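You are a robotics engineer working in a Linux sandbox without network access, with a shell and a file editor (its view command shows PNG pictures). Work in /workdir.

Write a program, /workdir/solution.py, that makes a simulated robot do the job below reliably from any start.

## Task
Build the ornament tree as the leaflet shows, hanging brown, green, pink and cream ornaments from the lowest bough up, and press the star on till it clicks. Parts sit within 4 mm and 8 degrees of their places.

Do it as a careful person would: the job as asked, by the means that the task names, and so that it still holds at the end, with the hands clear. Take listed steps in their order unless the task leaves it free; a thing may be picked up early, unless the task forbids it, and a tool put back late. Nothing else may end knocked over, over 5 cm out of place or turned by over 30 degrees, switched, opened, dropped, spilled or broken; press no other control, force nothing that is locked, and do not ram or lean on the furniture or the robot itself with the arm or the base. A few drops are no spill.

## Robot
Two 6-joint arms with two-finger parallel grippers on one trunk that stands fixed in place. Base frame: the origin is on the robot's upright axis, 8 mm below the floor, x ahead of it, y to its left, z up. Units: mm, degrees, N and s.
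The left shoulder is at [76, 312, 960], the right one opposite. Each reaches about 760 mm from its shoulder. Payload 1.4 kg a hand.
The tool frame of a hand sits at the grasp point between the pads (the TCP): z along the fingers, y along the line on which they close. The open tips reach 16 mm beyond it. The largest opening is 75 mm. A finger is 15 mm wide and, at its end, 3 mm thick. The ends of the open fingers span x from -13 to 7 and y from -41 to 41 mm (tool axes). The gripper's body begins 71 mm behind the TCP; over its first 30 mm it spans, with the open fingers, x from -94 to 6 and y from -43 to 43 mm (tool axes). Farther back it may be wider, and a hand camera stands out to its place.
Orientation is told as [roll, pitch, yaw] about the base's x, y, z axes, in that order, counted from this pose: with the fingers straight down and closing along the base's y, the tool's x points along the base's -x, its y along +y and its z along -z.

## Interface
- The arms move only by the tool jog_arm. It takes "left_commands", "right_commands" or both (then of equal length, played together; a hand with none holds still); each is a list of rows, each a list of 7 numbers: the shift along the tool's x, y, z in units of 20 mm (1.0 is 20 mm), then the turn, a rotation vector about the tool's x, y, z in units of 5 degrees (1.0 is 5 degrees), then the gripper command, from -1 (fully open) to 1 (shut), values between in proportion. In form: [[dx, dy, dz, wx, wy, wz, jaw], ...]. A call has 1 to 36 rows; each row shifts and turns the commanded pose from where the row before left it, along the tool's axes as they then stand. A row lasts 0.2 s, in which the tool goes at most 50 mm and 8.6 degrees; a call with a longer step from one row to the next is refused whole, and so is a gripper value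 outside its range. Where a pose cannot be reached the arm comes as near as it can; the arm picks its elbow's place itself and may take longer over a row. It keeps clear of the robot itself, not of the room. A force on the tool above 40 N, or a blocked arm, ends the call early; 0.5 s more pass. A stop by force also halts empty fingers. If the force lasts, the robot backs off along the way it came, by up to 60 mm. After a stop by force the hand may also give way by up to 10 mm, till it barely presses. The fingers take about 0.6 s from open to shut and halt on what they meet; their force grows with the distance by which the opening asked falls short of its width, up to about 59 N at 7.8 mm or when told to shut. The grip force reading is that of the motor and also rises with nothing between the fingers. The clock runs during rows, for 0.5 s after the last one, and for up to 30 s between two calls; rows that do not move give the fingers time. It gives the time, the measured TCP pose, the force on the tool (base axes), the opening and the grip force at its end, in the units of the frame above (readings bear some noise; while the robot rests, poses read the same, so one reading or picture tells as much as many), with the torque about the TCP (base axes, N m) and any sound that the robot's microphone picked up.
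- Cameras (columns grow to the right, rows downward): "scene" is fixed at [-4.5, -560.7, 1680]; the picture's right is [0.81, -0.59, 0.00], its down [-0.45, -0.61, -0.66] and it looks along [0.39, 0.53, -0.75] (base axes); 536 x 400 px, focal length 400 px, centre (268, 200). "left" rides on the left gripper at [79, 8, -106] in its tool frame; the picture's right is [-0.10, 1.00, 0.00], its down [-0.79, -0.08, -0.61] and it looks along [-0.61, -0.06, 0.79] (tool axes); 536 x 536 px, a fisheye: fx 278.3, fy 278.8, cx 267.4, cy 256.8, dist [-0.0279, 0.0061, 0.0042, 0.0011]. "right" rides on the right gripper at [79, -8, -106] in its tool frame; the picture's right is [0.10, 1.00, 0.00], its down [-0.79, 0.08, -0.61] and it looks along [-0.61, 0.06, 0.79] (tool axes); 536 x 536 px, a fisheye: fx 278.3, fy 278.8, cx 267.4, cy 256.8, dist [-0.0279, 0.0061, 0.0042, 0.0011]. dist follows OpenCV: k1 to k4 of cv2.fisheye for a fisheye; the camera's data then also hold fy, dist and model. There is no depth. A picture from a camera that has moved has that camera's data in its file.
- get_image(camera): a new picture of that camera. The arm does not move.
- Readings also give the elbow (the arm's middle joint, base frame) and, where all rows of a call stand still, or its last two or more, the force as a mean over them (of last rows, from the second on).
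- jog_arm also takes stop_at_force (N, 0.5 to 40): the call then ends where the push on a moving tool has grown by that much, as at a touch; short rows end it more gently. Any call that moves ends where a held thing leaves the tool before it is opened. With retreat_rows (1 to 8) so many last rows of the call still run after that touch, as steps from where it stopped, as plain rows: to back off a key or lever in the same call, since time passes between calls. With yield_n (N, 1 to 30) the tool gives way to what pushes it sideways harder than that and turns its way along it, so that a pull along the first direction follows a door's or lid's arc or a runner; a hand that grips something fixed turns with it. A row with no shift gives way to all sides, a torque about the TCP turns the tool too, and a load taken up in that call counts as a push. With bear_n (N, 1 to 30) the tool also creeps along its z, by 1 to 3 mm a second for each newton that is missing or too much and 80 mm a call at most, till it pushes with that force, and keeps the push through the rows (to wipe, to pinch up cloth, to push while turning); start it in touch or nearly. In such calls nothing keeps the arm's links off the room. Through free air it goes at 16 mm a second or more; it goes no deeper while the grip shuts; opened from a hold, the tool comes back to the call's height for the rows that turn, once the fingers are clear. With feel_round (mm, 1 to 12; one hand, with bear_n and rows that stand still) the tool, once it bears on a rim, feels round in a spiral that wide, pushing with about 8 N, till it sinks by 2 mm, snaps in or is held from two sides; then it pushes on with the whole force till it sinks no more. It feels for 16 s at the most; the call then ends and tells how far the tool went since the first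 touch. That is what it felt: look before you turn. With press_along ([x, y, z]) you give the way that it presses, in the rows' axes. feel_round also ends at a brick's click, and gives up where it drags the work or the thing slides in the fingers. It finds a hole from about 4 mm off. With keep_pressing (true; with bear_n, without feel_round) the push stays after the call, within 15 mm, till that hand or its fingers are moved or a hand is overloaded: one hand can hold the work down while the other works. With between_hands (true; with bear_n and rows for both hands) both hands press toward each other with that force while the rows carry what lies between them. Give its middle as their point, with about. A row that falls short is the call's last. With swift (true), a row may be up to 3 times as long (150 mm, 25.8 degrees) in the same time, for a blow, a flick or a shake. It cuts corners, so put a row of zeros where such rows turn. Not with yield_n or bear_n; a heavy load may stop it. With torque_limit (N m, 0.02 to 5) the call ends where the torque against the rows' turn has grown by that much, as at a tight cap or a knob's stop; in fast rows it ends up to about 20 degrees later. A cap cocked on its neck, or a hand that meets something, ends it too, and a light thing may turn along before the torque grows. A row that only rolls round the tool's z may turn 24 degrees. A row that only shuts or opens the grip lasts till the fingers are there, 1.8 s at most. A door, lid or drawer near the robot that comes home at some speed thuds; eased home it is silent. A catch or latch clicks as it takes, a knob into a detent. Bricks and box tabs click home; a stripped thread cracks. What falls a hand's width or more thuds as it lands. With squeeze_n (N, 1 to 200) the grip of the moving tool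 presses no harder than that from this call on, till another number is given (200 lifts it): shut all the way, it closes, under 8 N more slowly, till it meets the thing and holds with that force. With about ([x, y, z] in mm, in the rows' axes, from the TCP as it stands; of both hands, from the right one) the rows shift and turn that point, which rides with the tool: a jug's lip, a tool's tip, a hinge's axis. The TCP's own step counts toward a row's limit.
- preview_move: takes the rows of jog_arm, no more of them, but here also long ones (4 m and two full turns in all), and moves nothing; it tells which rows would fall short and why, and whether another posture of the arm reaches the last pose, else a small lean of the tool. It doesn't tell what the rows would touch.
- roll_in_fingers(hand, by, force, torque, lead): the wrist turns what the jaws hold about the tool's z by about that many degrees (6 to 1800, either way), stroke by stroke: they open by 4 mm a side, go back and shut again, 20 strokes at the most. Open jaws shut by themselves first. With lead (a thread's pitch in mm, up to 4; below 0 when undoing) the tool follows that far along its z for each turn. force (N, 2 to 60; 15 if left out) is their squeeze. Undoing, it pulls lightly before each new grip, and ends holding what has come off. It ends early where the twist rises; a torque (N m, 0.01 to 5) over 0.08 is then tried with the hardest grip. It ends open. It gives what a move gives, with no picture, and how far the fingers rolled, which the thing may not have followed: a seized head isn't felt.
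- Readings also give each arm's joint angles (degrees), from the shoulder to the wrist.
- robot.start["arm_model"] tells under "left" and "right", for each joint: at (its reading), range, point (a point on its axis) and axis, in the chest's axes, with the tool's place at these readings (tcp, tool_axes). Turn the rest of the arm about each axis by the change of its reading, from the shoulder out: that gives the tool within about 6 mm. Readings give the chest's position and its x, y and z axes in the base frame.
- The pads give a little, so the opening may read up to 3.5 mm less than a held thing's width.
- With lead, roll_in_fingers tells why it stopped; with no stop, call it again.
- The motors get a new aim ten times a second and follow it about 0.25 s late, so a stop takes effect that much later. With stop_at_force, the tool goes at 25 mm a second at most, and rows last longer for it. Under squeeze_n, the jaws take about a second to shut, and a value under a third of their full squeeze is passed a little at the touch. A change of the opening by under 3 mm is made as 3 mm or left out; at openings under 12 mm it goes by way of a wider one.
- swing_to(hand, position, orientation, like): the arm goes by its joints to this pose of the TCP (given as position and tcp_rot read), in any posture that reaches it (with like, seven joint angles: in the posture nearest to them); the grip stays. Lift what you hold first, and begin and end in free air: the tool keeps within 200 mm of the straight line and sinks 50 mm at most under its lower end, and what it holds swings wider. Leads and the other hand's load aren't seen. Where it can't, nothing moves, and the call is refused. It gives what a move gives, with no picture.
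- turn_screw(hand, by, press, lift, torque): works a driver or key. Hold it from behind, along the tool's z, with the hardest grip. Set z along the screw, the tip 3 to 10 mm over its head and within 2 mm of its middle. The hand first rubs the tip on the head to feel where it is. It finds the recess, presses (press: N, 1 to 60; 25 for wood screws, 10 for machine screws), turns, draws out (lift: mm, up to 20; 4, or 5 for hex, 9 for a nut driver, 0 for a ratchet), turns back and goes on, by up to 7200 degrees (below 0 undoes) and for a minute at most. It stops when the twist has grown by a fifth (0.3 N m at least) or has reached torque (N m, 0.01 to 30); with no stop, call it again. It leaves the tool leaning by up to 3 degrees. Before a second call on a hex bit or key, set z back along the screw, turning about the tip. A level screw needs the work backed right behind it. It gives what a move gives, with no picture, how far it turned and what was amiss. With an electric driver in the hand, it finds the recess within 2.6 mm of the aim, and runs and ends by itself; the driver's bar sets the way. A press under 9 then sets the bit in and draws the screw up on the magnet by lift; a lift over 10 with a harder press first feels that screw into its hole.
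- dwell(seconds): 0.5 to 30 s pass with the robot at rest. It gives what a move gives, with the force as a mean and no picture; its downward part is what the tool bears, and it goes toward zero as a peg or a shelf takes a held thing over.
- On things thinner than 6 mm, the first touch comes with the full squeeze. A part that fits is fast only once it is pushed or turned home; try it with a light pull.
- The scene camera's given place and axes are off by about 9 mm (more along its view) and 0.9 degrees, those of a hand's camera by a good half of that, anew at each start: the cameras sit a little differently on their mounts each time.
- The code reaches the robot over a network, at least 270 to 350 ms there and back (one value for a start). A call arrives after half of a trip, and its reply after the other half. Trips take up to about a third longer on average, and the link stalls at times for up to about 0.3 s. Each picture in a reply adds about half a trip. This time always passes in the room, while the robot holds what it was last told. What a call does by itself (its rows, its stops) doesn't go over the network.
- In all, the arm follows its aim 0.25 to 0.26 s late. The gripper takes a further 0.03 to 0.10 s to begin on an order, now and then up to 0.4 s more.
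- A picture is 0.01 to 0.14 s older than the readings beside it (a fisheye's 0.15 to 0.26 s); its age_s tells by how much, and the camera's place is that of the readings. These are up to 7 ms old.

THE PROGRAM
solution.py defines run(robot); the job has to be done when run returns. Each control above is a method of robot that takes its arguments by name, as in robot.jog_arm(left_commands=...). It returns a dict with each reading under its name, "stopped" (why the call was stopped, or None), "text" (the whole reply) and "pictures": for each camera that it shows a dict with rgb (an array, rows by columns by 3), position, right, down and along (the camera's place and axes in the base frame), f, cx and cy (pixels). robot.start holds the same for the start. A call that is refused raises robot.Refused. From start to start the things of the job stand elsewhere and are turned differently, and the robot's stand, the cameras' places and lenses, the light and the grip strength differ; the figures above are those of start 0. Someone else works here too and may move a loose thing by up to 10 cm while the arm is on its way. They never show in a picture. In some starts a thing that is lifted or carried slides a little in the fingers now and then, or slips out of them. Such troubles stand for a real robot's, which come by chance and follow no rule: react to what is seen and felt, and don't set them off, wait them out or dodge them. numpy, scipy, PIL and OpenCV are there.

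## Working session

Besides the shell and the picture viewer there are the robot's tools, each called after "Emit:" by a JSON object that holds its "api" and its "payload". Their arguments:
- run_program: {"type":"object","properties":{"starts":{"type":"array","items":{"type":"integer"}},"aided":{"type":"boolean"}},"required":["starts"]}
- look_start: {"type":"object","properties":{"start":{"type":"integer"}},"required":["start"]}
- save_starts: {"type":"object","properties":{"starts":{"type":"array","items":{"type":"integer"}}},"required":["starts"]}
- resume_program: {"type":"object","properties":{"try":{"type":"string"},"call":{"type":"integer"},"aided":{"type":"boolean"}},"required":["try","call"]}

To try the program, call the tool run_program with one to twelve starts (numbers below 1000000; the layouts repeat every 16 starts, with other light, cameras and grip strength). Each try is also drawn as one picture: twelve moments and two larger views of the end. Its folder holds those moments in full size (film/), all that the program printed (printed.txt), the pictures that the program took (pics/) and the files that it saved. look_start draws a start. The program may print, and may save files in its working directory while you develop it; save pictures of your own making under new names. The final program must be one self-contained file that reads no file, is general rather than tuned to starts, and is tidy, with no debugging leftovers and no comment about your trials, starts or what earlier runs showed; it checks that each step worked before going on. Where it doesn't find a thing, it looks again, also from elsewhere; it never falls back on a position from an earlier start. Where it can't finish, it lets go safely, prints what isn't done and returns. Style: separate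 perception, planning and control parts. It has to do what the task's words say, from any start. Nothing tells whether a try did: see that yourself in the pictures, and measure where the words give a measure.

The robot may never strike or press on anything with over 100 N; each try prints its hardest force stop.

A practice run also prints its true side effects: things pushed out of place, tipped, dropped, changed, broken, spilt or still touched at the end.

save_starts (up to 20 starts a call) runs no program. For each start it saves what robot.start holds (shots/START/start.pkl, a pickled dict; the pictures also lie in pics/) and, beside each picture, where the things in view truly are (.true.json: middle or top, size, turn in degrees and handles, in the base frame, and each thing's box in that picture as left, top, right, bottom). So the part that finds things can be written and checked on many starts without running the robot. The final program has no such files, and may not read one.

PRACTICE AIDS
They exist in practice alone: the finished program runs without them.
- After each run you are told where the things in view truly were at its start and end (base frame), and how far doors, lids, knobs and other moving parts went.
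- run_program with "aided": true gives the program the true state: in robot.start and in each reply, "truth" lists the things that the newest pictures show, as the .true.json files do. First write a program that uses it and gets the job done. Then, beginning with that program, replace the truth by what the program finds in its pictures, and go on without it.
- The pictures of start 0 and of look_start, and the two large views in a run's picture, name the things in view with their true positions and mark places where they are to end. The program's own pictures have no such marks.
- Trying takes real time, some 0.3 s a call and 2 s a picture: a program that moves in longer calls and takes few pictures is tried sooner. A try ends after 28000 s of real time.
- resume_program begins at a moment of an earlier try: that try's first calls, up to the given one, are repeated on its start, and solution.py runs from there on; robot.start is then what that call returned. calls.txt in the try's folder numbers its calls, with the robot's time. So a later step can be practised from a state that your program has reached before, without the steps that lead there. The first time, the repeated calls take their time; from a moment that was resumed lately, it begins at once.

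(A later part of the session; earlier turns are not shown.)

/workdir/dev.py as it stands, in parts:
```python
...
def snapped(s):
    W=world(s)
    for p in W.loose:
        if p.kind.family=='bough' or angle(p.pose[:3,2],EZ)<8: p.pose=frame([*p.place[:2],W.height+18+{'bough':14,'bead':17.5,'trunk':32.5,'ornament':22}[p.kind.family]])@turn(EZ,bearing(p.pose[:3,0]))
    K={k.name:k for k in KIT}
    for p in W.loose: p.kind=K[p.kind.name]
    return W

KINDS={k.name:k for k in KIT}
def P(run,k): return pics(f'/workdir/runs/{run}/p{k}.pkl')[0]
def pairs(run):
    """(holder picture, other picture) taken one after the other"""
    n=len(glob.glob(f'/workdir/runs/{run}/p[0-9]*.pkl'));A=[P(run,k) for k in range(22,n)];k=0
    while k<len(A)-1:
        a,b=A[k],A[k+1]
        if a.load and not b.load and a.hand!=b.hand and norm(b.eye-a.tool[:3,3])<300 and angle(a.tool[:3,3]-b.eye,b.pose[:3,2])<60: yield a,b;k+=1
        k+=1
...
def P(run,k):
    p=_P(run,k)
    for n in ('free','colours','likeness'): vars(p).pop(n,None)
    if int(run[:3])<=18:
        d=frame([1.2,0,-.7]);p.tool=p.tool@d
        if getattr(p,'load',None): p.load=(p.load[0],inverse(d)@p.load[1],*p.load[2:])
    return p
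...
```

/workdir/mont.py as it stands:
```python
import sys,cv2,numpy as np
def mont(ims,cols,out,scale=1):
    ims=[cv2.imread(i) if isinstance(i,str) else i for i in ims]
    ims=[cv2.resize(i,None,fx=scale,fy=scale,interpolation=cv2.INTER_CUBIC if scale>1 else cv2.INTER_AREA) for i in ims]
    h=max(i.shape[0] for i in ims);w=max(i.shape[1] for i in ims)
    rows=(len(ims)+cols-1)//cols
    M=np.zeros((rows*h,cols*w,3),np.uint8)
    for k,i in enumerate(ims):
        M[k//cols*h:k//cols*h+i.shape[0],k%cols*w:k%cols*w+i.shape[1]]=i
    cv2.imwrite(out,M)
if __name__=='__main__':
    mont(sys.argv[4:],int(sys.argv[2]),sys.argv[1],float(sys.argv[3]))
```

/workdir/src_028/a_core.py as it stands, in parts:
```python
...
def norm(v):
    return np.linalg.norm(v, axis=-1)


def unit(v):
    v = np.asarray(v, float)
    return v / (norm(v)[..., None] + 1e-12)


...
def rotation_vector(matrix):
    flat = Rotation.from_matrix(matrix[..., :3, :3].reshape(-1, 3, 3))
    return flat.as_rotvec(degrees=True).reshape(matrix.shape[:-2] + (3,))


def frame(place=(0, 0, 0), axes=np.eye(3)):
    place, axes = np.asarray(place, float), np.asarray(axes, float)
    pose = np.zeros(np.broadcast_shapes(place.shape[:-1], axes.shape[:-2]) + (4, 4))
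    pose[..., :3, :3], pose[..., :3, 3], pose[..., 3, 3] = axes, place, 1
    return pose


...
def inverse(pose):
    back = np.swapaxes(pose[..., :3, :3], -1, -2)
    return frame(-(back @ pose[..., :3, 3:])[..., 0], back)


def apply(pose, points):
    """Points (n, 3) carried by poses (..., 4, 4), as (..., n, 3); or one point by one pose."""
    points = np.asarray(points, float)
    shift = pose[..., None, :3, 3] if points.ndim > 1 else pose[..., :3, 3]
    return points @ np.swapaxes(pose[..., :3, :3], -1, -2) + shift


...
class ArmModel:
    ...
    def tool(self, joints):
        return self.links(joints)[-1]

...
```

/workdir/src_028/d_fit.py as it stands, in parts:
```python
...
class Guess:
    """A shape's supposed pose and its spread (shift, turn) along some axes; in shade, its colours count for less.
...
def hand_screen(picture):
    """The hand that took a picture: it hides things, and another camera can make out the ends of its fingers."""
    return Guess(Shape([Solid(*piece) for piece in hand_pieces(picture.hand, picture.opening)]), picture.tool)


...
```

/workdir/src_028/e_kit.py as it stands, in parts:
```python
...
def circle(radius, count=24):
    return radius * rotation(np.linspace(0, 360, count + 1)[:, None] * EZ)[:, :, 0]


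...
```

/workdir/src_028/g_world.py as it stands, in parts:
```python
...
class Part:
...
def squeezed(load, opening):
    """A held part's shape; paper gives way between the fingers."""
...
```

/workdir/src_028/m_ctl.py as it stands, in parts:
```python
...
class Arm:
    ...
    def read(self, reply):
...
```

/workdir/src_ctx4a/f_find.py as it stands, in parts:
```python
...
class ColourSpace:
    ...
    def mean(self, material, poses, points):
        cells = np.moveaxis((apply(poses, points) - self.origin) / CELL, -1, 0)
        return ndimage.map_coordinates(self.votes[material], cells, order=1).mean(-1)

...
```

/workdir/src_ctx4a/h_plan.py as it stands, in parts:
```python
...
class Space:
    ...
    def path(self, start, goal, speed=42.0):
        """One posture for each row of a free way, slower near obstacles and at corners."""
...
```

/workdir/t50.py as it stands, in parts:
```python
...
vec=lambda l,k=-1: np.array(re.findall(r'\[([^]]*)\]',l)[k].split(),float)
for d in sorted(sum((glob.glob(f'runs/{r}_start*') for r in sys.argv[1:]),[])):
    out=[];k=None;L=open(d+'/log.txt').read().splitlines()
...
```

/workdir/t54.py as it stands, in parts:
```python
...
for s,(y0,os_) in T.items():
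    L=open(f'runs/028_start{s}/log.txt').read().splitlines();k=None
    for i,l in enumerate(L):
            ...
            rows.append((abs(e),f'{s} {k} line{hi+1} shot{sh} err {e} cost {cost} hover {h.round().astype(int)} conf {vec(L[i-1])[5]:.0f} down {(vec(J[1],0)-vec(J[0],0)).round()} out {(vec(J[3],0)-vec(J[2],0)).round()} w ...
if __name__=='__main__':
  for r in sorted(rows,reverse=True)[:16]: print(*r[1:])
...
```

```bash
cd /workdir; cat src/d_fit.py; cat > t55.py <<'EOF'
exec(open('dev.py').read());import t54
for s,(y0,os_) in t54.T.items():
    run=f'028_start{s}';n=len(glob.glob(f'runs/{run}/p[0-9]*.pkl'));A=[P(run,k) for k in range(n)];seq=[]
    for k in range(20,n-1):
        a,b=A[k],A[k+1]
        if a.load and KINDS[a.load[0]].family=='ornament': seq.append(k)
        elif seq and not a.load and not A[k-1].load:
            a=A[seq[-1]];p=a.tool@a.load[1];lv=ORNAMENTS.index(KINDS[a.load[0]]);o=min(os_[2*lv:2*lv+2],key=lambda o:norm(p[:2,3]-o[:2]))
            if norm(p[:2,3]-o[:2])<50:
                own=[j for j in seq if A[j].hand==a.hand];first=A[own[0]].load[1];ring=p@frame(RING_HEIGHT*EZ)
                d=[unit(apply(inverse(ring),A[j].eye)) for j in (seq[-1],seq[-1]+1)]
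                print(s,a.load[0][:2],seq[0],own[0],seq[-1],'err',(o[2]-y0+45)%90-45,'dyaw',[round(rotation_vector(inverse(first)@A[j].load[1])[2]) for j in own[1:]],*[x.round(1) for x in d])
            seq=[]
EOF
timeout 500 python3 t55.py | tr -s ' ' > /tmp/o.txt; awk '{e=$7<0?-$7:$7; print e, $0}' /tmp/o.txt | sort -rn | cut -d' ' -f2- | head -70
```

```text
# =============================================================================
# Perception: fitting shapes to pictures
# =============================================================================

# How far (shift, turn) a picture's reckoned pose may be off.
EXACT, STEADY, ROAMING, OTHER_ARM = (0.01, 0.01), (0.7, 0.1), (1.5, 0.3), (2.0, 0.3)
AROUND = np.array([(1, 0), (0, 1), (-1, 0), (0, -1)])


class Solid:
    """A convex piece of a shape."""

    def __init__(self, material, corners):
        hull = ConvexHull(corners)
        self.material, self.corners = material, hull.points[hull.vertices]
        self.planes = np.unique(hull.equations.round(4), axis=0)
        self.centre = (self.corners.min(0) + self.corners.max(0)) / 2
        self.radius = norm(self.corners - self.centre).max()

    def entry(self, eye, rays):
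        """How far each ray goes before it enters; infinite if it passes by."""
        distance = np.full(len(rays), np.inf)
        near = np.flatnonzero(norm(np.cross(self.centre - eye, rays)) < self.radius)
        slope = rays[near] @ self.planes[:, :3].T + 1e-12
        crossing = -(self.planes[:, :3] @ eye + self.planes[:, 3]) / slope
        enter, leave = np.where(slope < 0, crossing, 0).max(1), np.where(slope > 0, crossing, np.inf).min(1)
        distance[near] = np.where(enter < leave, enter, np.inf)
        return distance


def silhouette(corners, eye, spacing):
    """Points on the outline of a convex piece, and the outward direction at each."""
    local = (corners - eye) @ axes_along(unit(corners - eye).mean(0))
    order = cv2.convexHull(np.float32(1000 * local[:, :2] / local[:, 2:]), returnPoints=False).ravel()
    points, tangents = along_line(corners[np.r_[order, order[0]]], spacing)
    return points, unit(np.cross(tangents, points - eye))


@dataclass(eq=False)
class Shape:
    """How a thing looks: convex solids, gold wires, the rims of dark holes and upright creases."""

    solids: list
    wires: list = ()
    holes: list = ()
    creases: list = ()

    def solids_along(self, eye, rays):
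        """The solids that any of the rays passes near."""
        toward, radii = np.array([solid.centre for solid in self.solids]) - eye, [solid.radius for solid in self.solids]
        return itertools.compress(self.solids, norm(np.cross(toward[:, None], rays)).min(1) < radii)

    def marks(self, eye, spacing):
        """(material, points, outward directions) of the lines that an eye could see."""
        marks = [(solid.material, *silhouette(solid.corners, eye, spacing)) for solid in self.solids if solid.material]
        for wire in self.wires:
            points, tangents = along_line(wire, spacing / 2)
            marks.append(("wire", points, unit(np.cross(tangents, points - eye))))
        for rim, other in zip(self.holes, self.holes[::-1]):
            points, outward = silhouette(rim, eye, spacing / 2)
            beyond = eye + (points - eye) * (other[0, 2] - eye[2]) / (rim[0, 2] - eye[2])
            through = (abs(beyond[:, :2]).max(1) < other[0, 0]) & (other is not rim)
            marks.append(("edge", points[through], outward[through]))
            if angle(eye - rim.mean(0), rim.mean(0)) < 64 and through.mean() < 0.7:
                marks.append(("hole", points[~through], outward[~through]))
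        for crease in self.creases:
            if abs(wrap(bearing(eye) - bearing(crease[0]))) < 33:
                points, tangents = along_line(crease, spacing)
                marks.append(("edge", points, unit(np.cross(tangents, points - eye))))
        return marks


@dataclass
class Guess:
    """A shape's supposed pose and its spread (shift, turn) along some axes; in shade, its colours count for less.

    Fitting tells what share of its lines were seen, in all and by material, and how much speaks for it.
    """

    shape: Shape
    pose: np.ndarray
    spread: tuple = (0.01,) * 6
    axes: np.ndarray = field(default_factory=lambda: np.eye(3))
    shade: float = 0.0
    support: float = 0.0
    seen: dict = field(default_factory=dict)
    evidence: float = 0.0

    @property
    def merit(self):
        return np.mean([self.support, *self.seen.values()])


def hand_screen(picture):
    """The hand that took a picture: it hides things, and another camera can make out the ends of its fingers."""
    return Guess(Shape([Solid(*piece) for piece in hand_pieces(picture.hand, picture.opening)]), picture.tool)


def visible_marks(guess, guesses, picture):
    """A guess's marks that nothing hides and that stand out from what lies behind them."""
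    eye = apply(inverse(guess.pose), picture.eye)
    for material, points, outward in guess.shape.marks(eye, np.clip(norm(eye) / 90, 1.3, 3.5)):
        beside = apply(guess.pose, points + 0.5 * outward)
        rays, depth = unit(beside - picture.eye), norm(beside - picture.eye)
        clear = (sample(picture.free, picture.project(beside)[:, None] + 2 * AROUND).min(1) > 0) & (depth > 35)
        nearest, leeway = np.full(len(rays), np.inf), np.zeros(len(rays))
        for other in guesses if clear.any() else ():
            local = apply(inverse(other.pose), picture.eye), rays @ other.pose[:3, :3]
            for solid in other.shape.solids_along(*local):
                entry = solid.entry(*local)
                leeways = {solid.material or "grey": 60, "hole": -5, "edge": -18 if guess.shape.holes else -2}
                leeway[entry < nearest] = leeways.get(material, 1)
                nearest = np.minimum(nearest, entry)
        clear &= nearest > depth + leeway
        if clear.any():
            yield material, points[clear], outward[clear]


def find_lines(picture, material, shade, pixels, across, scale, reach):
    """Offset (in pixels) and strength of the best edge or wire within reach on each search line."""
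    half = np.clip(1.2 * scale + 1.3, 2, 10)
    span = int(2 * reach + 2 * half) + 8
    offsets = np.arange(-span, span + 1) / 2
    lines = pixels[:, None] + across[:, None] * offsets[:, None]
    aside = across[:, None, ::-1] * [0.7, -0.7]
    colours = (sample(picture.colours, lines + aside) + sample(picture.colours, lines - aside)) / 2

    def at(values, offset):
        return np.roll(values, -round(2 * offset), 1)

    if material == "wire":
        yellow = ndimage.gaussian_filter1d(colours @ YELLOW, max(scale, 0.8), 1)
        response = yellow - (at(yellow, half) + at(yellow, -half)) / 2
        rise = np.maximum(yellow - np.maximum(at(yellow, half), at(yellow, -half)), 0)
        strength = rise ** 2 / (rise ** 2 + 0.07 ** 2)
    else:
        step = at(colours, 1) - at(colours, -1)
        response = norm(step - 0.55 * step.mean(-1, keepdims=True))
        contrast = response / (colours.mean(-1) + 0.5)
        strength = contrast ** 2 / (contrast ** 2 + 0.05 ** 2)
    if material in MATERIALS:
        like = sample(picture.likeness[material], lines) / 255
        inside, outside = (at(like, -1.5) + at(like, -2.5)) / 2, (at(like, 2) + at(like, 3)) / 2
        strength *= np.sqrt(np.maximum(inside, shade)) * (step.sum(-1) > 0 if material == "hole" else 1 - 0.75 * outside)
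    free = sample(picture.free, lines) > 0
    before, after = at(response, -0.5), at(response, 0.5)
    strength *= (response > before) & (response >= after) & at(free, 2.5) & at(free, -2.5) & (abs(offsets) <= reach)
    best = np.arange(len(pixels)), (strength * np.exp(-(offsets / reach) ** 2)).argmax(1)
    shift = (after - before)[best] / (4 * (2 * response - before - after)[best] + 1e-9)
    return offsets[best[1]] + np.clip(shift, -0.25, 0.25), strength[best]


def fit(guesses, pictures, reach, wobble=STEADY, screens=()):
    """Moves the guesses till their lines lie on those of the pictures; gives each picture's corrected pose."""
    first, starts = 6 * len(guesses), [guess.pose for guess in guesses]
    swell = first + 6 * len(pictures)
    # The state holds a twist for each guess and each picture, and by how much blur swells each outline.
    spreads = [*(guess.spread for guess in guesses), np.broadcast_to(wobble, (len(pictures), 2)).repeat(3),
               [0.1] * len(guesses) * len(pictures)]
    stiffness = np.diag(np.concatenate(spreads) ** -2.0)
    axes = linalg.block_diag(*(guess.axes for guess in guesses for _ in range(2)))
    stiffness[:first, :first] = axes @ stiffness[:first, :first] @ axes.T
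    state, views = np.zeros(len(stiffness)), [picture.twin() for picture in pictures]
    reaches = np.repeat(np.geomspace(reach, 1.0, 2 + int(np.log2(reach))), 3)
    for round_, reach in enumerate(reaches):
        if round_ % 3 == 0:
            marks = [(g, v, *mark) for g, guess in enumerate(guesses) for v, view in enumerate(views)
                     for mark in visible_marks(guess, [*guesses, *screens], view)]
        normal, slope = stiffness.copy(), -stiffness @ state
        tally = [{} for _ in guesses]
        for g, v, material, points, outward in marks:
            pose, view = guesses[g].pose, views[v]
            places = apply(pose, points)
            pixels, by_place, by_camera = pixel_slopes(view, places)
            along = (by_place @ np.cross(outward @ pose[:3, :3].T, places - view.eye)[..., None])[..., 0]
            across = unit(along[:, ::-1] * [-1, 1])
            scales = view.lens[0] / norm(places - view.eye)
            scale = np.median(scales)
            within = np.clip(reach * scale, 2.0, 40)
            miss, strength = find_lines(view, material, guesses[g].shade, pixels, across, scale, within)
            rows = np.zeros((len(miss), len(state)))
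            by_shift = (across[:, None] @ by_place)[:, 0]
            rows[:, 6 * g:6 * g + 6] = np.hstack([by_shift, np.cross(np.radians(places - pose[:3, 3]), by_shift)])
            rows[:, first + 6 * v:first + 6 * v + 6] = (across[:, None] @ by_camera)[:, 0, :6]
            rows[:, swell + g * len(views) + v] = material not in ("wire", "hole", "edge")
            noise = np.hypot(0.65, ROUGHNESS.get(material, 0.15) * scales)
            weight = strength / (1 + (miss / np.maximum(within / 3, noise)) ** 2) / noise ** 2
            normal += rows.T @ (rows * weight[:, None])
            slope += rows.T @ (weight * miss)
            hits = (strength > 0.25) * np.exp(-0.3 * (miss / noise) ** 2)
            tally[g][material] = tally[g].get(material, 0) + np.array([hits.sum(), len(hits)])
        state += np.linalg.solve(normal, slope)
        for g, guess in enumerate(guesses):
            guess.pose = nudged(starts[g], state[6 * g:6 * g + 6])
        for v, view in enumerate(views):
            view.move_to(nudged(pictures[v].pose, state[first + 6 * v:first + 6 * v + 6]))
        state[swell:] = 0
    for g, guess in enumerate(guesses):
        hits, count = sum(tally[g].values(), np.array([0, 5]))
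        guess.support, guess.evidence = hits / count, hits - 0.3 * count
        guess.seen = {material: hits / (count + 3) for material, (hits, count) in tally[g].items() if material != "edge"}
    return views


def best_fit(rivals, pictures, reach, wobble=STEADY, screens=()):
    """The one of several guesses at the same thing that fits best."""
    for guess in rivals:
        fit([guess], pictures, reach, wobble, screens)
    return max(rivals, key=lambda guess: guess.merit)


92 pi 173 173 175 err -9 dyaw [11] [-0.9 0.4 -0.1] [0.7 0.6 0.4]
62 pi 163 163 165 err 8 dyaw [3] [ 1. 0.2 -0.2] [-0.6 0.5 0.6]
57 gr 116 116 120 err -7 dyaw [19, 20] [-0.8 0.6 -0. ] [0.8 0.5 0.3]
51 cr 256 256 258 err -7 dyaw [9] [-0.9 0.4 -0. ] [0.9 0.4 0.3]
49 pi 187 187 191 err 7 dyaw [17, 16] [-0.9 0.3 -0.2] [-0.1 1. 0.2]
49 cr 241 241 243 err -6 dyaw [13] [-0.9 0.5 -0.1] [0.6 0.6 0.5]
55 pi 176 176 178 err 4 dyaw [-4] [ 0.8 0.6 -0.3] [-0.8 0.4 0.4]
56 pi 178 178 184 err 3 dyaw [-8, -9, -10] [-1. -0.2 0.2] [-0.9 -0.5 0. ]
51 br 96 100 102 err 3 dyaw [1] [ 0. -0.2 1. ] [-0.6 0.5 0.6]
51 br 115 115 125 err 3 dyaw [0, 155, 159] [0. 0.2 1. ] [ 0.2 -0.9 0.3]
49 gr 142 146 150 err -3 dyaw [10, 11] [0. 1. 0.3] [-0.8 0.1 0.6]
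48 pi 170 170 172 err -3 dyaw [4] [-0.8 0.6 -0.2] [0.8 0.3 0.5]
48 pi 161 161 163 err -3 dyaw [12] [ 0.9 -0.3 -0.1] [-0.6 0.5 0.6]
92 gr 115 115 117 err 2 dyaw [-14] [-0.8 -0.6 -0.1] [ 0.7 -0.4 0.5]
92 cr 217 217 219 err 2 dyaw [-3] [ 0.5 0.8 -0.4] [-0.7 0.7 0.3]
62 pi 172 172 174 err 2 dyaw [4] [-0.8 0.6 -0.3] [0.7 0.3 0.6]
62 gr 111 111 115 err 2 dyaw [-9, -13] [0.9 0.3 0.2] [0.9 0.4 0.2]
57 pi 162 162 164 err -2 dyaw [5] [-0.8 0.5 -0.3] [0.8 0.4 0.4]
57 pi 153 153 155 err 2 dyaw [-4] [ 0.8 0.6 -0.2] [-0.9 0.4 0.3]
56 gr 131 131 133 err -2 dyaw [7] [-0.9 0.4 -0.1] [0.6 0.1 0.8]
55 br 72 72 78 err -2 dyaw [10, 18, 11] [-0.8 0.6 -0.2] [0.8 0.4 0.4]
55 br 59 63 65 err -2 dyaw [-2] [0.8 0.3 0.5] [-1. -0.1 0.2]
52 pi 178 178 180 err 2 dyaw [1] [ 0. -0.3 1. ] [0.9 0.3 0.4]
52 cr 215 215 217 err 2 dyaw [-1] [ 0.7 0.7 -0.4] [-0.8 0.5 0.4]
51 gr 167 167 169 err 2 dyaw [-8] [ 0.8 0.6 -0.2] [-0.8 0.3 0.4]
49 gr 133 133 135 err 2 dyaw [12] [ 0.7 -0.7 -0.2] [-0.8 -0.4 0.4]
48 cr 207 207 209 err -2 dyaw [4] [ 1. 0.1 -0.3] [-0.5 0.9 0.1]
48 br 78 78 80 err -2 dyaw [15] [-1. 0.3 0.1] [ 0.9 -0.3 0.2]
92 pi 182 182 184 err -1 dyaw [-4] [ 0.7 0.7 -0.3] [-0.8 0.3 0.5]
92 br 74 74 76 err 1 dyaw [3] [ 0.6 0.7 -0.3] [-0.9 0.2 0.3]
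92 br 65 65 67 err -1 dyaw [12] [-0.9 0.5 -0.1] [0.6 0.6 0.5]
62 gr 122 126 128 err 1 dyaw [-6] [-0.7 0.4 0.6] [-0.2 -0.9 0.4]
62 cr 209 209 211 err -1 dyaw [1] [ 0.9 -0.2 -0.3] [-0.2 1. 0.1]
62 br 74 74 76 err 1 dyaw [3] [ 0.9 -0.4 0.3] [-0.8 0.5 0.4]
62 br 61 65 67 err 1 dyaw [-13] [0.8 0.5 0. ] [-0.9 0.1 0.4]
58 pi 166 166 168 err -1 dyaw [5] [-0.7 0.7 -0.2] [0.8 0.4 0.4]
58 pi 157 157 159 err 1 dyaw [-3] [ 0.8 0.5 -0.2] [-0.8 0.5 0.3]
58 cr 211 211 213 err 1 dyaw [-1] [-1. 0.1 -0.1] [0.4 0.8 0.3]
58 br 59 59 61 err -1 dyaw [-14] [ 0.8 0.5 -0.2] [-0.6 0.7 0.4]
57 cr 199 199 201 err 1 dyaw [0] [ 0.7 0.6 -0.3] [ 0.3 -0.8 0.5]
57 br 68 68 70 err 1 dyaw [14] [-0.4 -0.1 0.9] [-0.8 0.5 0.1]
56 gr 143 143 145 err -1 dyaw [2] [ 0.9 0.1 -0.4] [-0.4 0.9 0.1]
56 cr 229 229 231 err -1 dyaw [0] [ 0.9 0.3 -0.4] [-0.8 0.5 0.4]
56 br 82 82 94 err -1 dyaw [4, 142, 138] [-0.7 -0.4 0.6] [-0.6 -0.8 0.2]
55 gr 113 113 115 err -1 dyaw [-11] [-0.8 -0.6 -0.1] [ 0.3 -0.9 0.2]
55 cr 213 213 223 err -1 dyaw [3, 131, 129] [-0.2 0.1 1. ] [0.3 0.9 0.2]
52 pi 169 169 171 err -1 dyaw [-3] [0.2 0. 1. ] [-0.6 0.7 0.3]
52 gr 126 130 132 err 1 dyaw [6] [ 0.4 -0.6 0.7] [0.9 0.4 0.2]
52 gr 117 117 119 err 1 dyaw [2] [-0.9 0.2 -0.3] [0.4 0.8 0.4]
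52 br 63 67 71 err -1 dyaw [-17, -17] [ 0.4 -0.3 0.9] [-0.2 -0.9 0.4]
51 gr 158 158 160 err 1 dyaw [14] [-0.8 0.5 -0.1] [0.7 0.4 0.5]
49 br 77 77 79 err -1 dyaw [0] [ 0.8 0.6 -0.3] [ 0.2 -0.8 0.5]
48 gr 113 113 115 err -1 dyaw [0] [0.8 0.5 0.2] [ 0.1 -0.9 0.5]
48 br 65 69 71 err -1 dyaw [-6] [0.8 0.4 0.4] [0.4 0.9 0.1]
92 gr 124 124 134 err 0 dyaw [1, 145, 153] [ 0.3 -0.7 -0.6] [-0.6 -0.7 0.4]
58 gr 112 112 114 err 0 dyaw [12] [ 0.8 -0.5 0.2] [ 1. -0. -0.1]
58 gr 103 103 105 err 0 dyaw [4] [ 0.7 -0.1 0.7] [-0.1 0.9 0.3]
58 br 68 68 70 err 0 dyaw [2] [-0.1 0. 1. ] [0.4 0.9 0.1]
57 gr 103 107 109 err 0 dyaw [-3] [0.1 0.8 0.5] [-0.8 -0.5 0.3]
57 br 59 59 61 err 0 dyaw [-15] [-0.8 -0.6 -0.1] [ 0.8 -0.4 0.3]
56 pi 191 191 193 err 0 dyaw [4] [-0.6 0.6 0.6] [-0.9 -0.4 0.4]
56 br 69 73 75 err 0 dyaw [2] [-0.7 -0.2 0.7] [-0.1 0.9 0.3]
55 pi 167 167 169 err 0 dyaw [-1] [-1. 0.2 -0.1] [0.8 0.3 0.5]
55 gr 122 122 132 err 0 dyaw [4, -162, -161] [ 0.4 -0.7 -0.5] [-0.7 -0.6 0.4]
52 br 78 78 80 err 0 dyaw [13] [-0.8 0.5 0.3] [-0.9 -0.3 0.1]
51 pi 213 213 223 err 0 dyaw [-7, -142, -137] [ 0.4 -0.8 -0.4] [-0.8 -0.3 0.5]
51 pi 204 204 206 err 0 dyaw [-2] [-1. -0.2 -0.1] [0.4 0.3 0.9]
49 pi 198 198 208 err 0 dyaw [4, -8, -7] [-0.2 0.6 -0.8] [0.9 0.4 0.3]
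49 br 86 86 96 err 0 dyaw [2, 48, 49] [-0.2 0.7 -0.7] [0.9 0.3 0.4]
48 gr 122 126 128 err 0 dyaw [-1] [ 0.6 -0.6 0.4] [0.6 0.7 0.4]
```

```bash
cd /workdir; cat > t56.py <<'EOF'
exec(open('dev.py').read())
def first_pairs(r):
    out=[]
    for d in sorted(glob.glob(f'runs/{r}_start*')):
        run=d[5:];n=len(glob.glob(f'runs/{run}/p[0-9]*.pkl'));prev=[None,None]
        for k in range(20,n-1):
            a=P(run,k)
            if a.load and KINDS[a.load[0]].family=='ornament' and not prev[-1] and not prev[-2]: out.append((run,k))
            prev.append(a.load)
    return out
if not os.path.exists('/tmp/fp.pkl'): pickle.dump(first_pairs('028'),open('/tmp/fp.pkl','wb'))
FP=pickle.load(open('/tmp/fp.pkl','rb'))
if __name__=='__main__':
  G=eval(sys.argv[1]);R={g:[] for g in G}
  for run,k in FP:
    a,b=P(run,k),P(run,k+1);kind=KINDS[a.load[0]];load=Part(kind,a.load[1]);hand=hand_screen(a);sh=squeezed(load,a.opening)
    ps=fit([hand],[a,b],8,(EXACT,OTHER_ARM),[Guess(sh,a.tool@load.pose)])
    d=unit(apply(inverse(a.tool@load.pose@frame(42*EZ)),a.eye))
    for w,h,z in G:
        g=Guess(replace(sh,wires=[circle(1,32)[:,::-1]*[1,w,h]+z*EZ]),a.tool@load.pose,(4,.7,4,12,12,12),a.tool[:3,:3],shade=.2)
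        for _ in range(2): fit([g],ps,9,(EXACT,OTHER_ARM),[hand])
        y=rotation_vector(inverse(a.tool@load.pose)@g.pose)[2];R[w,h,z].append((y,-y*np.sign(d[0]*d[1]),g.seen.get('wire',0),g.support,abs(d[2])<.45))
  for g,r in R.items():
    r=np.array(r);s=r[r[:,4]>0];print(g,len(s),'abs %.1f bias %.1f | steep abs %.1f | wire %.3f support %.3f'%(abs(s[:,0]).mean(),np.median(s[:,1]),abs(r[r[:,4]==0,0]).mean(),r[:,2].mean(),r[:,3].mean()),flush=True)
EOF
timeout 100 python3 -c "import t56"; timeout 450 python3 t56.py "[(12,12,42),(11.5,12,42),(11,12,42),(10.5,12,42)]" & timeout 450 python3 t56.py "[(11.5,11.5,42),(11.5,11.5,41.5),(11,11,41),(11.5,12.5,42)]"; wait
```

```text
(12, 12, 42) 65 abs 6.9 bias 3.8 | steep abs 3.5 | wire 0.698 support 0.699
(11.5, 12, 42) 65 abs 4.8 bias 1.5 | steep abs 3.2 | wire 0.726 support 0.726
(11, 12, 42) 65 abs 3.9 bias -0.0 | steep abs 3.0 | wire 0.727 support 0.733
(10.5, 12, 42) 65 abs 4.9 bias -1.8 | steep abs 3.4 | wire 0.688 support 0.714
(11.5, 11.5, 42) 65 abs 5.0 bias 2.0 | steep abs 3.2 | wire 0.726 support 0.731
(11.5, 11.5, 41.5) 65 abs 5.5 bias 2.5 | steep abs 4.3 | wire 0.734 support 0.725
(11, 11, 41) 65 abs 5.4 bias 0.8 | steep abs 4.5 | wire 0.698 support 0.685
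(11.5, 12.5, 42) 65 abs 4.8 bias 1.8 | steep abs 3.3 | wire 0.680 support 0.695
```

```bash
cd /workdir; ls; cat mk.sh; cat src/e_kit.py; cat t56.py
```

```text
G12.pkl
__pycache__
ba0.pkl
ba0.py
ba1.pkl
ba1.py
ba1b.py
ba2.py
ba2b.py
cal
dev.py
dm.py
ed.py
ev.sh
fin.py
kin.py
lg.sh
mk.sh
mkcal.py
mkfind.py
mkworld.py
mont.py
o1
o2
par.sh
pics
runs
shots
shp.py
sl.sh
solution.py
src
src_028
src_ctx10a
src_ctx11a
src_ctx12a
src_ctx4a
src_ctx5
src_ctx6
src_ctx8a
src_ctx9a
start0
t1.py
t10.py
t11.py
t12.py
t13.py
t14.py
t15.py
t16.py
t17.py
t18.py
t19.py
t2.py
t20.py
t21.py
t22.py
t23.py
t24.py
t3.py
t4.py
t5.py
t52.py
t53.py
t54.py
t55.py
t56.py
t6.py
t7.py
t8.py
t9.py
tones.pkl
tr.sh
v
#!/bin/bash
# usage: mk.sh SECONDS file... ; builds a practice solution.py with a hard real-time watchdog
T=$1; shift
( sed "s/WATCHDOG_S/$T/" src/dog.py; cat "$@" ) > solution.py && python3 -m py_compile solution.py && date
# =============================================================================
# Perception: the kit
# =============================================================================

POST, PIN, DISC, DOME, BOARD, RAIL = 225.0, 16.0, 16.0, 5.5, 18.0, 8.0
ORNAMENT, RING_HEIGHT, RING_RADIUS = 44.0, 42.0, 12.0
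# A hook's root, dip and tip, from the end of the bough.
HOOK = np.array([[0, 0, 4.4], [13.4, 0, -1], [27, 0, 7]])
STAR_TUBE = 44.0
# How far a bough can turn and tip on the post.
PLAY, TIPPING = 3.0, 2.4
SEAT, SEAT_ROWS, SEAT_COLUMNS = 8.0, (-111, -37, 37, 111), (90, 10)
RAILS = [(x, y + dy, (BOARD + RAIL) / 2) for x, y in ((99, 0), (36, 0), (-27, 0), (-90, 55)) for dy in (28, -28)]
BOARD_HALF = (141.0, 136.0, BOARD / 2)
LEAFLET = (430.0, 330.0)


def circle(radius, count=24):
    return radius * rotation(np.linspace(0, 360, count + 1)[:, None] * EZ)[:, :, 0]


def lathe(*profile):
    return np.concatenate([circle(1.005 * radius) + height * EZ for radius, height in profile])


def globe(radius, height=0.0):
    return lathe(*((radius * np.cos(a), height + radius * np.sin(a)) for a in np.radians(np.linspace(-89, 89, 9))))


def mirrored(*corners):
    return np.array([np.multiply(c, signs) for c in corners for signs in itertools.product((1.0, -1.0), repeat=3)])


def square_holes(height):
    rims = mirrored((5.2, 5.2, height - 1.2))
    return [rims[::2], rims[1::2]]


def drum(radius, low, high, rounding=0.0):
    return Block(frame([0, 0, (low + high) / 2]), np.subtract([radius, radius, (high - low) / 2], rounding), rounding, True)


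def spread_out(points, count):
    chosen, away = [], norm(points)
    for _ in range(count):
        chosen.append(points[away.argmax()])
        away = np.minimum(away, norm(points - chosen[-1])) if len(chosen) > 1 else norm(points - chosen[0])
    return np.array(chosen)


def leaning(tilts, spins):
    return turn(EY, tilts)[:, None] @ turn(EZ, spins)


@dataclass(eq=False)
class Kind:
    """A kind of part, in a frame that stands upright on the finished tree."""

    name: str
    family: str
    shape: Shape
    blocks: list
    spheres: np.ndarray
    alike: np.ndarray
    rests: np.ndarray
    height: float = 0.0

    @property
    def material(self):
        return self.shape.solids[0].material

    @property
    def turned(self):
        """Whether only its square hole tells how it is spun."""
        return self.family in ("trunk", "bead")

    @property
    def lookalikes(self):
        """Turns that leave the outline much the same."""
        if self.family == "bough":
            return turn(EX, [0, 90, 180, 270])
        return turn(EZ, {"ornament": [0, 45, 90, -45], "star": [0]}.get(self.family, [0, 30, -30]))

    @cached_property
    def corners(self):
        return np.concatenate([solid.corners for solid in self.shape.solids] + list(self.shape.wires))

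    @cached_property
    def probes(self):
        """Points within the part, by the material that they should show, and points just outside it."""
        random, inside = np.random.default_rng(0), {}
        points = random.uniform(self.corners.min(0) - 8, self.corners.max(0) + 8, (8000, 3))
        depths = [(points @ solid.planes[:, :3].T + solid.planes[:, 3]).max(1) for solid in self.shape.solids]
        for material in dict.fromkeys(solid.material for solid in self.shape.solids):
            depth = np.min([d for d, solid in zip(depths, self.shape.solids) if solid.material == material], 0)
            inside[material] = spread_out(points[(depth < -1.5) & (depth > -6)], 60 if material == self.material else 10)
        if self.shape.wires:
            inside["wire"] = np.concatenate([along_line(wire, 4)[0] for wire in self.shape.wires])
        return inside, spread_out(points[abs(np.min(depths, 0) - 4) < 1.5], 90)

    def lowest(self, pose):
        return apply(pose, self.corners)[..., 2].min(-1)


def bough(name, length):
    hooks = [(HOOK + length * EX) * [sign, 1, 1] for sign in (1, -1)]
    shape = Shape([Solid("fir", mirrored((16, 12, 5.8), (length, 5.5, 5.8)))], hooks, square_holes(6.3))
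    blocks = [Block(frame(), (16 + share * (length - 16), 14 - 6.5 * share, 6)) for share in (0.25, 0.5, 0.75, 1)]
    spheres = [(x, 0, 0, 7) for x in np.linspace(-length - 21, length + 21, int(length / 5) + 5)]
    return Kind(name, "bough", shape, blocks + [Block(frame(3 * EZ), (length + 28, 1, 5))], np.array(spheres),
                turn(EZ, [0, 180]), leaning((0, 90, 180), [90]), 12.0)


def ornament(name, material, body):
    ring = circle(RING_RADIUS, 32)[:, ::-1] + RING_HEIGHT * EZ
    blocks = [Block(frame(), radius=22), Block(frame(25 * EZ), radius=6),
              drum(13, -1.5, 1.5).carried(frame(RING_HEIGHT * EZ) @ turn(EY, 90))]
    spheres = np.array([(0, 0, 0, 22), (0, 0, 25, 6), *((*point, 2) for point in ring[:-1:4])])
    return Kind(name, "ornament", Shape([Solid(material, body), Solid("wood", globe(5.7, 25))], [ring]), blocks, spheres,
                turn(EZ, [0, 180]), leaning((0, 35, 70, 101, 124), range(0, 180, 15)))


def star():
    kite = np.array([(x, y, z) for y in (4.9, -4.9) for x, z in ((0, 30), (8.2, 11.3), (-8.2, 11.3), (0, -14))])
    solids = [Solid("gold", apply(turn(EY, 72 * k), kite)) for k in range(5)]
    solids.append(Solid("gold", lathe((4.8, -8), (9.9, -20), (9.9, -STAR_TUBE))))
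    points = [turn(EY, 72 * k) @ frame(19 * EZ) for k in range(5)]
    blocks = [drum(10, -STAR_TUBE, -10), drum(15, -5, 5).carried(turn(EX, 90)), *(Block(pose, (2, 3, 7), 2) for pose in points)]
    spheres = [(0, 0, -35, 10.5), (0, 0, -22, 10), (0, 0, 0, 8), *((*apply(pose, 5 * EZ), 6) for pose in points)]
    return Kind("star", "star", Shape(solids, holes=[circle(3.7) - (STAR_TUBE - 1) * EZ]), blocks, np.array(spheres),
                turn(EZ, [0, 180]), leaning((55, 75, 95, 115), (55, 75, 90, 90, 105, 125)))


QUARTERS = turn(EZ, [0, 90, 180, 270])
STAND = Shape([Solid("wood", mirrored((5, 5, POST / 2)) - POST / 2 * EZ), Solid("wood", lathe((3.45, 0), (3.45, PIN))),
               Solid("walnut", lathe((22, DOME - POST), (77, -POST), (80, -POST - 3), (80, -POST - 12)))],
              creases=list(apply(QUARTERS, np.array([[5, 5, -POST], [5, 5, -3]]))))
STAND_BLOCKS = [drum(7, -POST, PIN), drum(80, -POST - DISC, -POST), drum(55, -POST, DOME - POST)]
TRUNK = Kind("trunk", "trunk", Shape([Solid("walnut", lathe((19, -32.5), (13.9, 32.5)))], holes=square_holes(32.5)),
             [drum(19, -32.5, -10), drum(17.3, -10, 10), drum(15.8, 10, 32.5)],
             np.array([(0, 0, -15, 19), (0, 0, 0, 17), (0, 0, 18, 16.0)]), QUARTERS, leaning((0, 94.5, 180), range(0, 90, 10)), 65.0)
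BARREL = lathe(*((r, sign * z) for sign in (1, -1) for r, z in ((15.4, 0), (14.9, 6), (13.4, 12), (10.2, 17.6))))
BEAD = Kind("bead", "bead", Shape([Solid("wood", BARREL)], holes=square_holes(17.5)), [drum(15.5, -17.5, 17.5, 6)],
            np.array([(0, 0, 3, 15.5), (0, 0, -3, 15.5)]), np.concatenate([QUARTERS, QUARTERS @ turn(EX, 180)]),
            leaning((0, 90), range(0, 90, 10)), 35.0)
BOUGHS = [bough("longest bough", 97), bough("long bough", 79), bough("short bough", 59), bough("shortest bough", 41)]
DROP = lathe((1, -22), (14.3, -14), (21.4, -5), (20.8, 3), (12.7, 12), (1, 21))
ORNAMENTS = [ornament("brown ball", "brown", globe(21.7)), ornament("green ball", "green", globe(21.7)),
             ornament("pink drop", "pink", DROP), ornament("cream drop", "cream", DROP)]
STAR = star()
KIT = {STAR: 1, BEAD: 3, **dict.fromkeys(BOUGHS, 1), TRUNK: 1, **dict.fromkeys(ORNAMENTS[::-1], 2)}


exec(open('dev.py').read())
def first_pairs(r):
    out=[]
    for d in sorted(glob.glob(f'runs/{r}_start*')):
        run=d[5:];n=len(glob.glob(f'runs/{run}/p[0-9]*.pkl'));prev=[None,None]
        for k in range(20,n-1):
            a=P(run,k)
            if a.load and KINDS[a.load[0]].family=='ornament' and not prev[-1] and not prev[-2]: out.append((run,k))
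            prev.append(a.load)
    return out
if not os.path.exists('/tmp/fp.pkl'): pickle.dump(first_pairs('028'),open('/tmp/fp.pkl','wb'))
FP=pickle.load(open('/tmp/fp.pkl','rb'))
if __name__=='__main__':
  G=eval(sys.argv[1]);R={g:[] for g in G}
  for run,k in FP:
    a,b=P(run,k),P(run,k+1);kind=KINDS[a.load[0]];load=Part(kind,a.load[1]);hand=hand_screen(a);sh=squeezed(load,a.opening)
    ps=fit([hand],[a,b],8,(EXACT,OTHER_ARM),[Guess(sh,a.tool@load.pose)])
    d=unit(apply(inverse(a.tool@load.pose@frame(42*EZ)),a.eye))
    for w,h,z in G:
        g=Guess(replace(sh,wires=[circle(1,32)[:,::-1]*[1,w,h]+z*EZ]),a.tool@load.pose,(4,.7,4,12,12,12),a.tool[:3,:3],shade=.2)
        for _ in range(2): fit([g],ps,9,(EXACT,OTHER_ARM),[hand])
        y=rotation_vector(inverse(a.tool@load.pose)@g.pose)[2];R[w,h,z].append((y,-y*np.sign(d[0]*d[1]),g.seen.get('wire',0),g.support,abs(d[2])<.45))
  for g,r in R.items():
    r=np.array(r);s=r[r[:,4]>0];print(g,len(s),'abs %.1f bias %.1f | steep abs %.1f | wire %.3f support %.3f'%(abs(s[:,0]).mean(),np.median(s[:,1]),abs(r[r[:,4]==0,0]).mean(),r[:,2].mean(),r[:,3].mean()),flush=True)
```

```bash
cd /workdir; (timeout 500 python3 t56.py "[(11,11.5,42),(11.2,11.7,42),(11,12,42)]" > /tmp/a.txt 2>&1 &); timeout 500 python3 t56.py "[(11,11,42.5),(11.2,11.2,42.3),(11,11,43)]"; sleep 10; cat /tmp/a.txt
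```

```text
(11, 11, 42.5) 65 abs 4.3 bias -0.1 | steep abs 3.4 | wire 0.631 support 0.679
(11.2, 11.2, 42.3) 65 abs 4.1 bias 0.5 | steep abs 3.2 | wire 0.689 support 0.712
(11, 11, 43) 65 abs 4.3 bias -0.2 | steep abs 3.6 | wire 0.615 support 0.669
(11, 11.5, 42) 65 abs 4.0 bias 0.1 | steep abs 3.1 | wire 0.728 support 0.732
(11.2, 11.7, 42) 65 abs 4.2 bias 0.8 | steep abs 3.1 | wire 0.740 support 0.740
(11, 12, 42) 65 abs 3.9 bias -0.0 | steep abs 3.0 | wire 0.727 support 0.733
```

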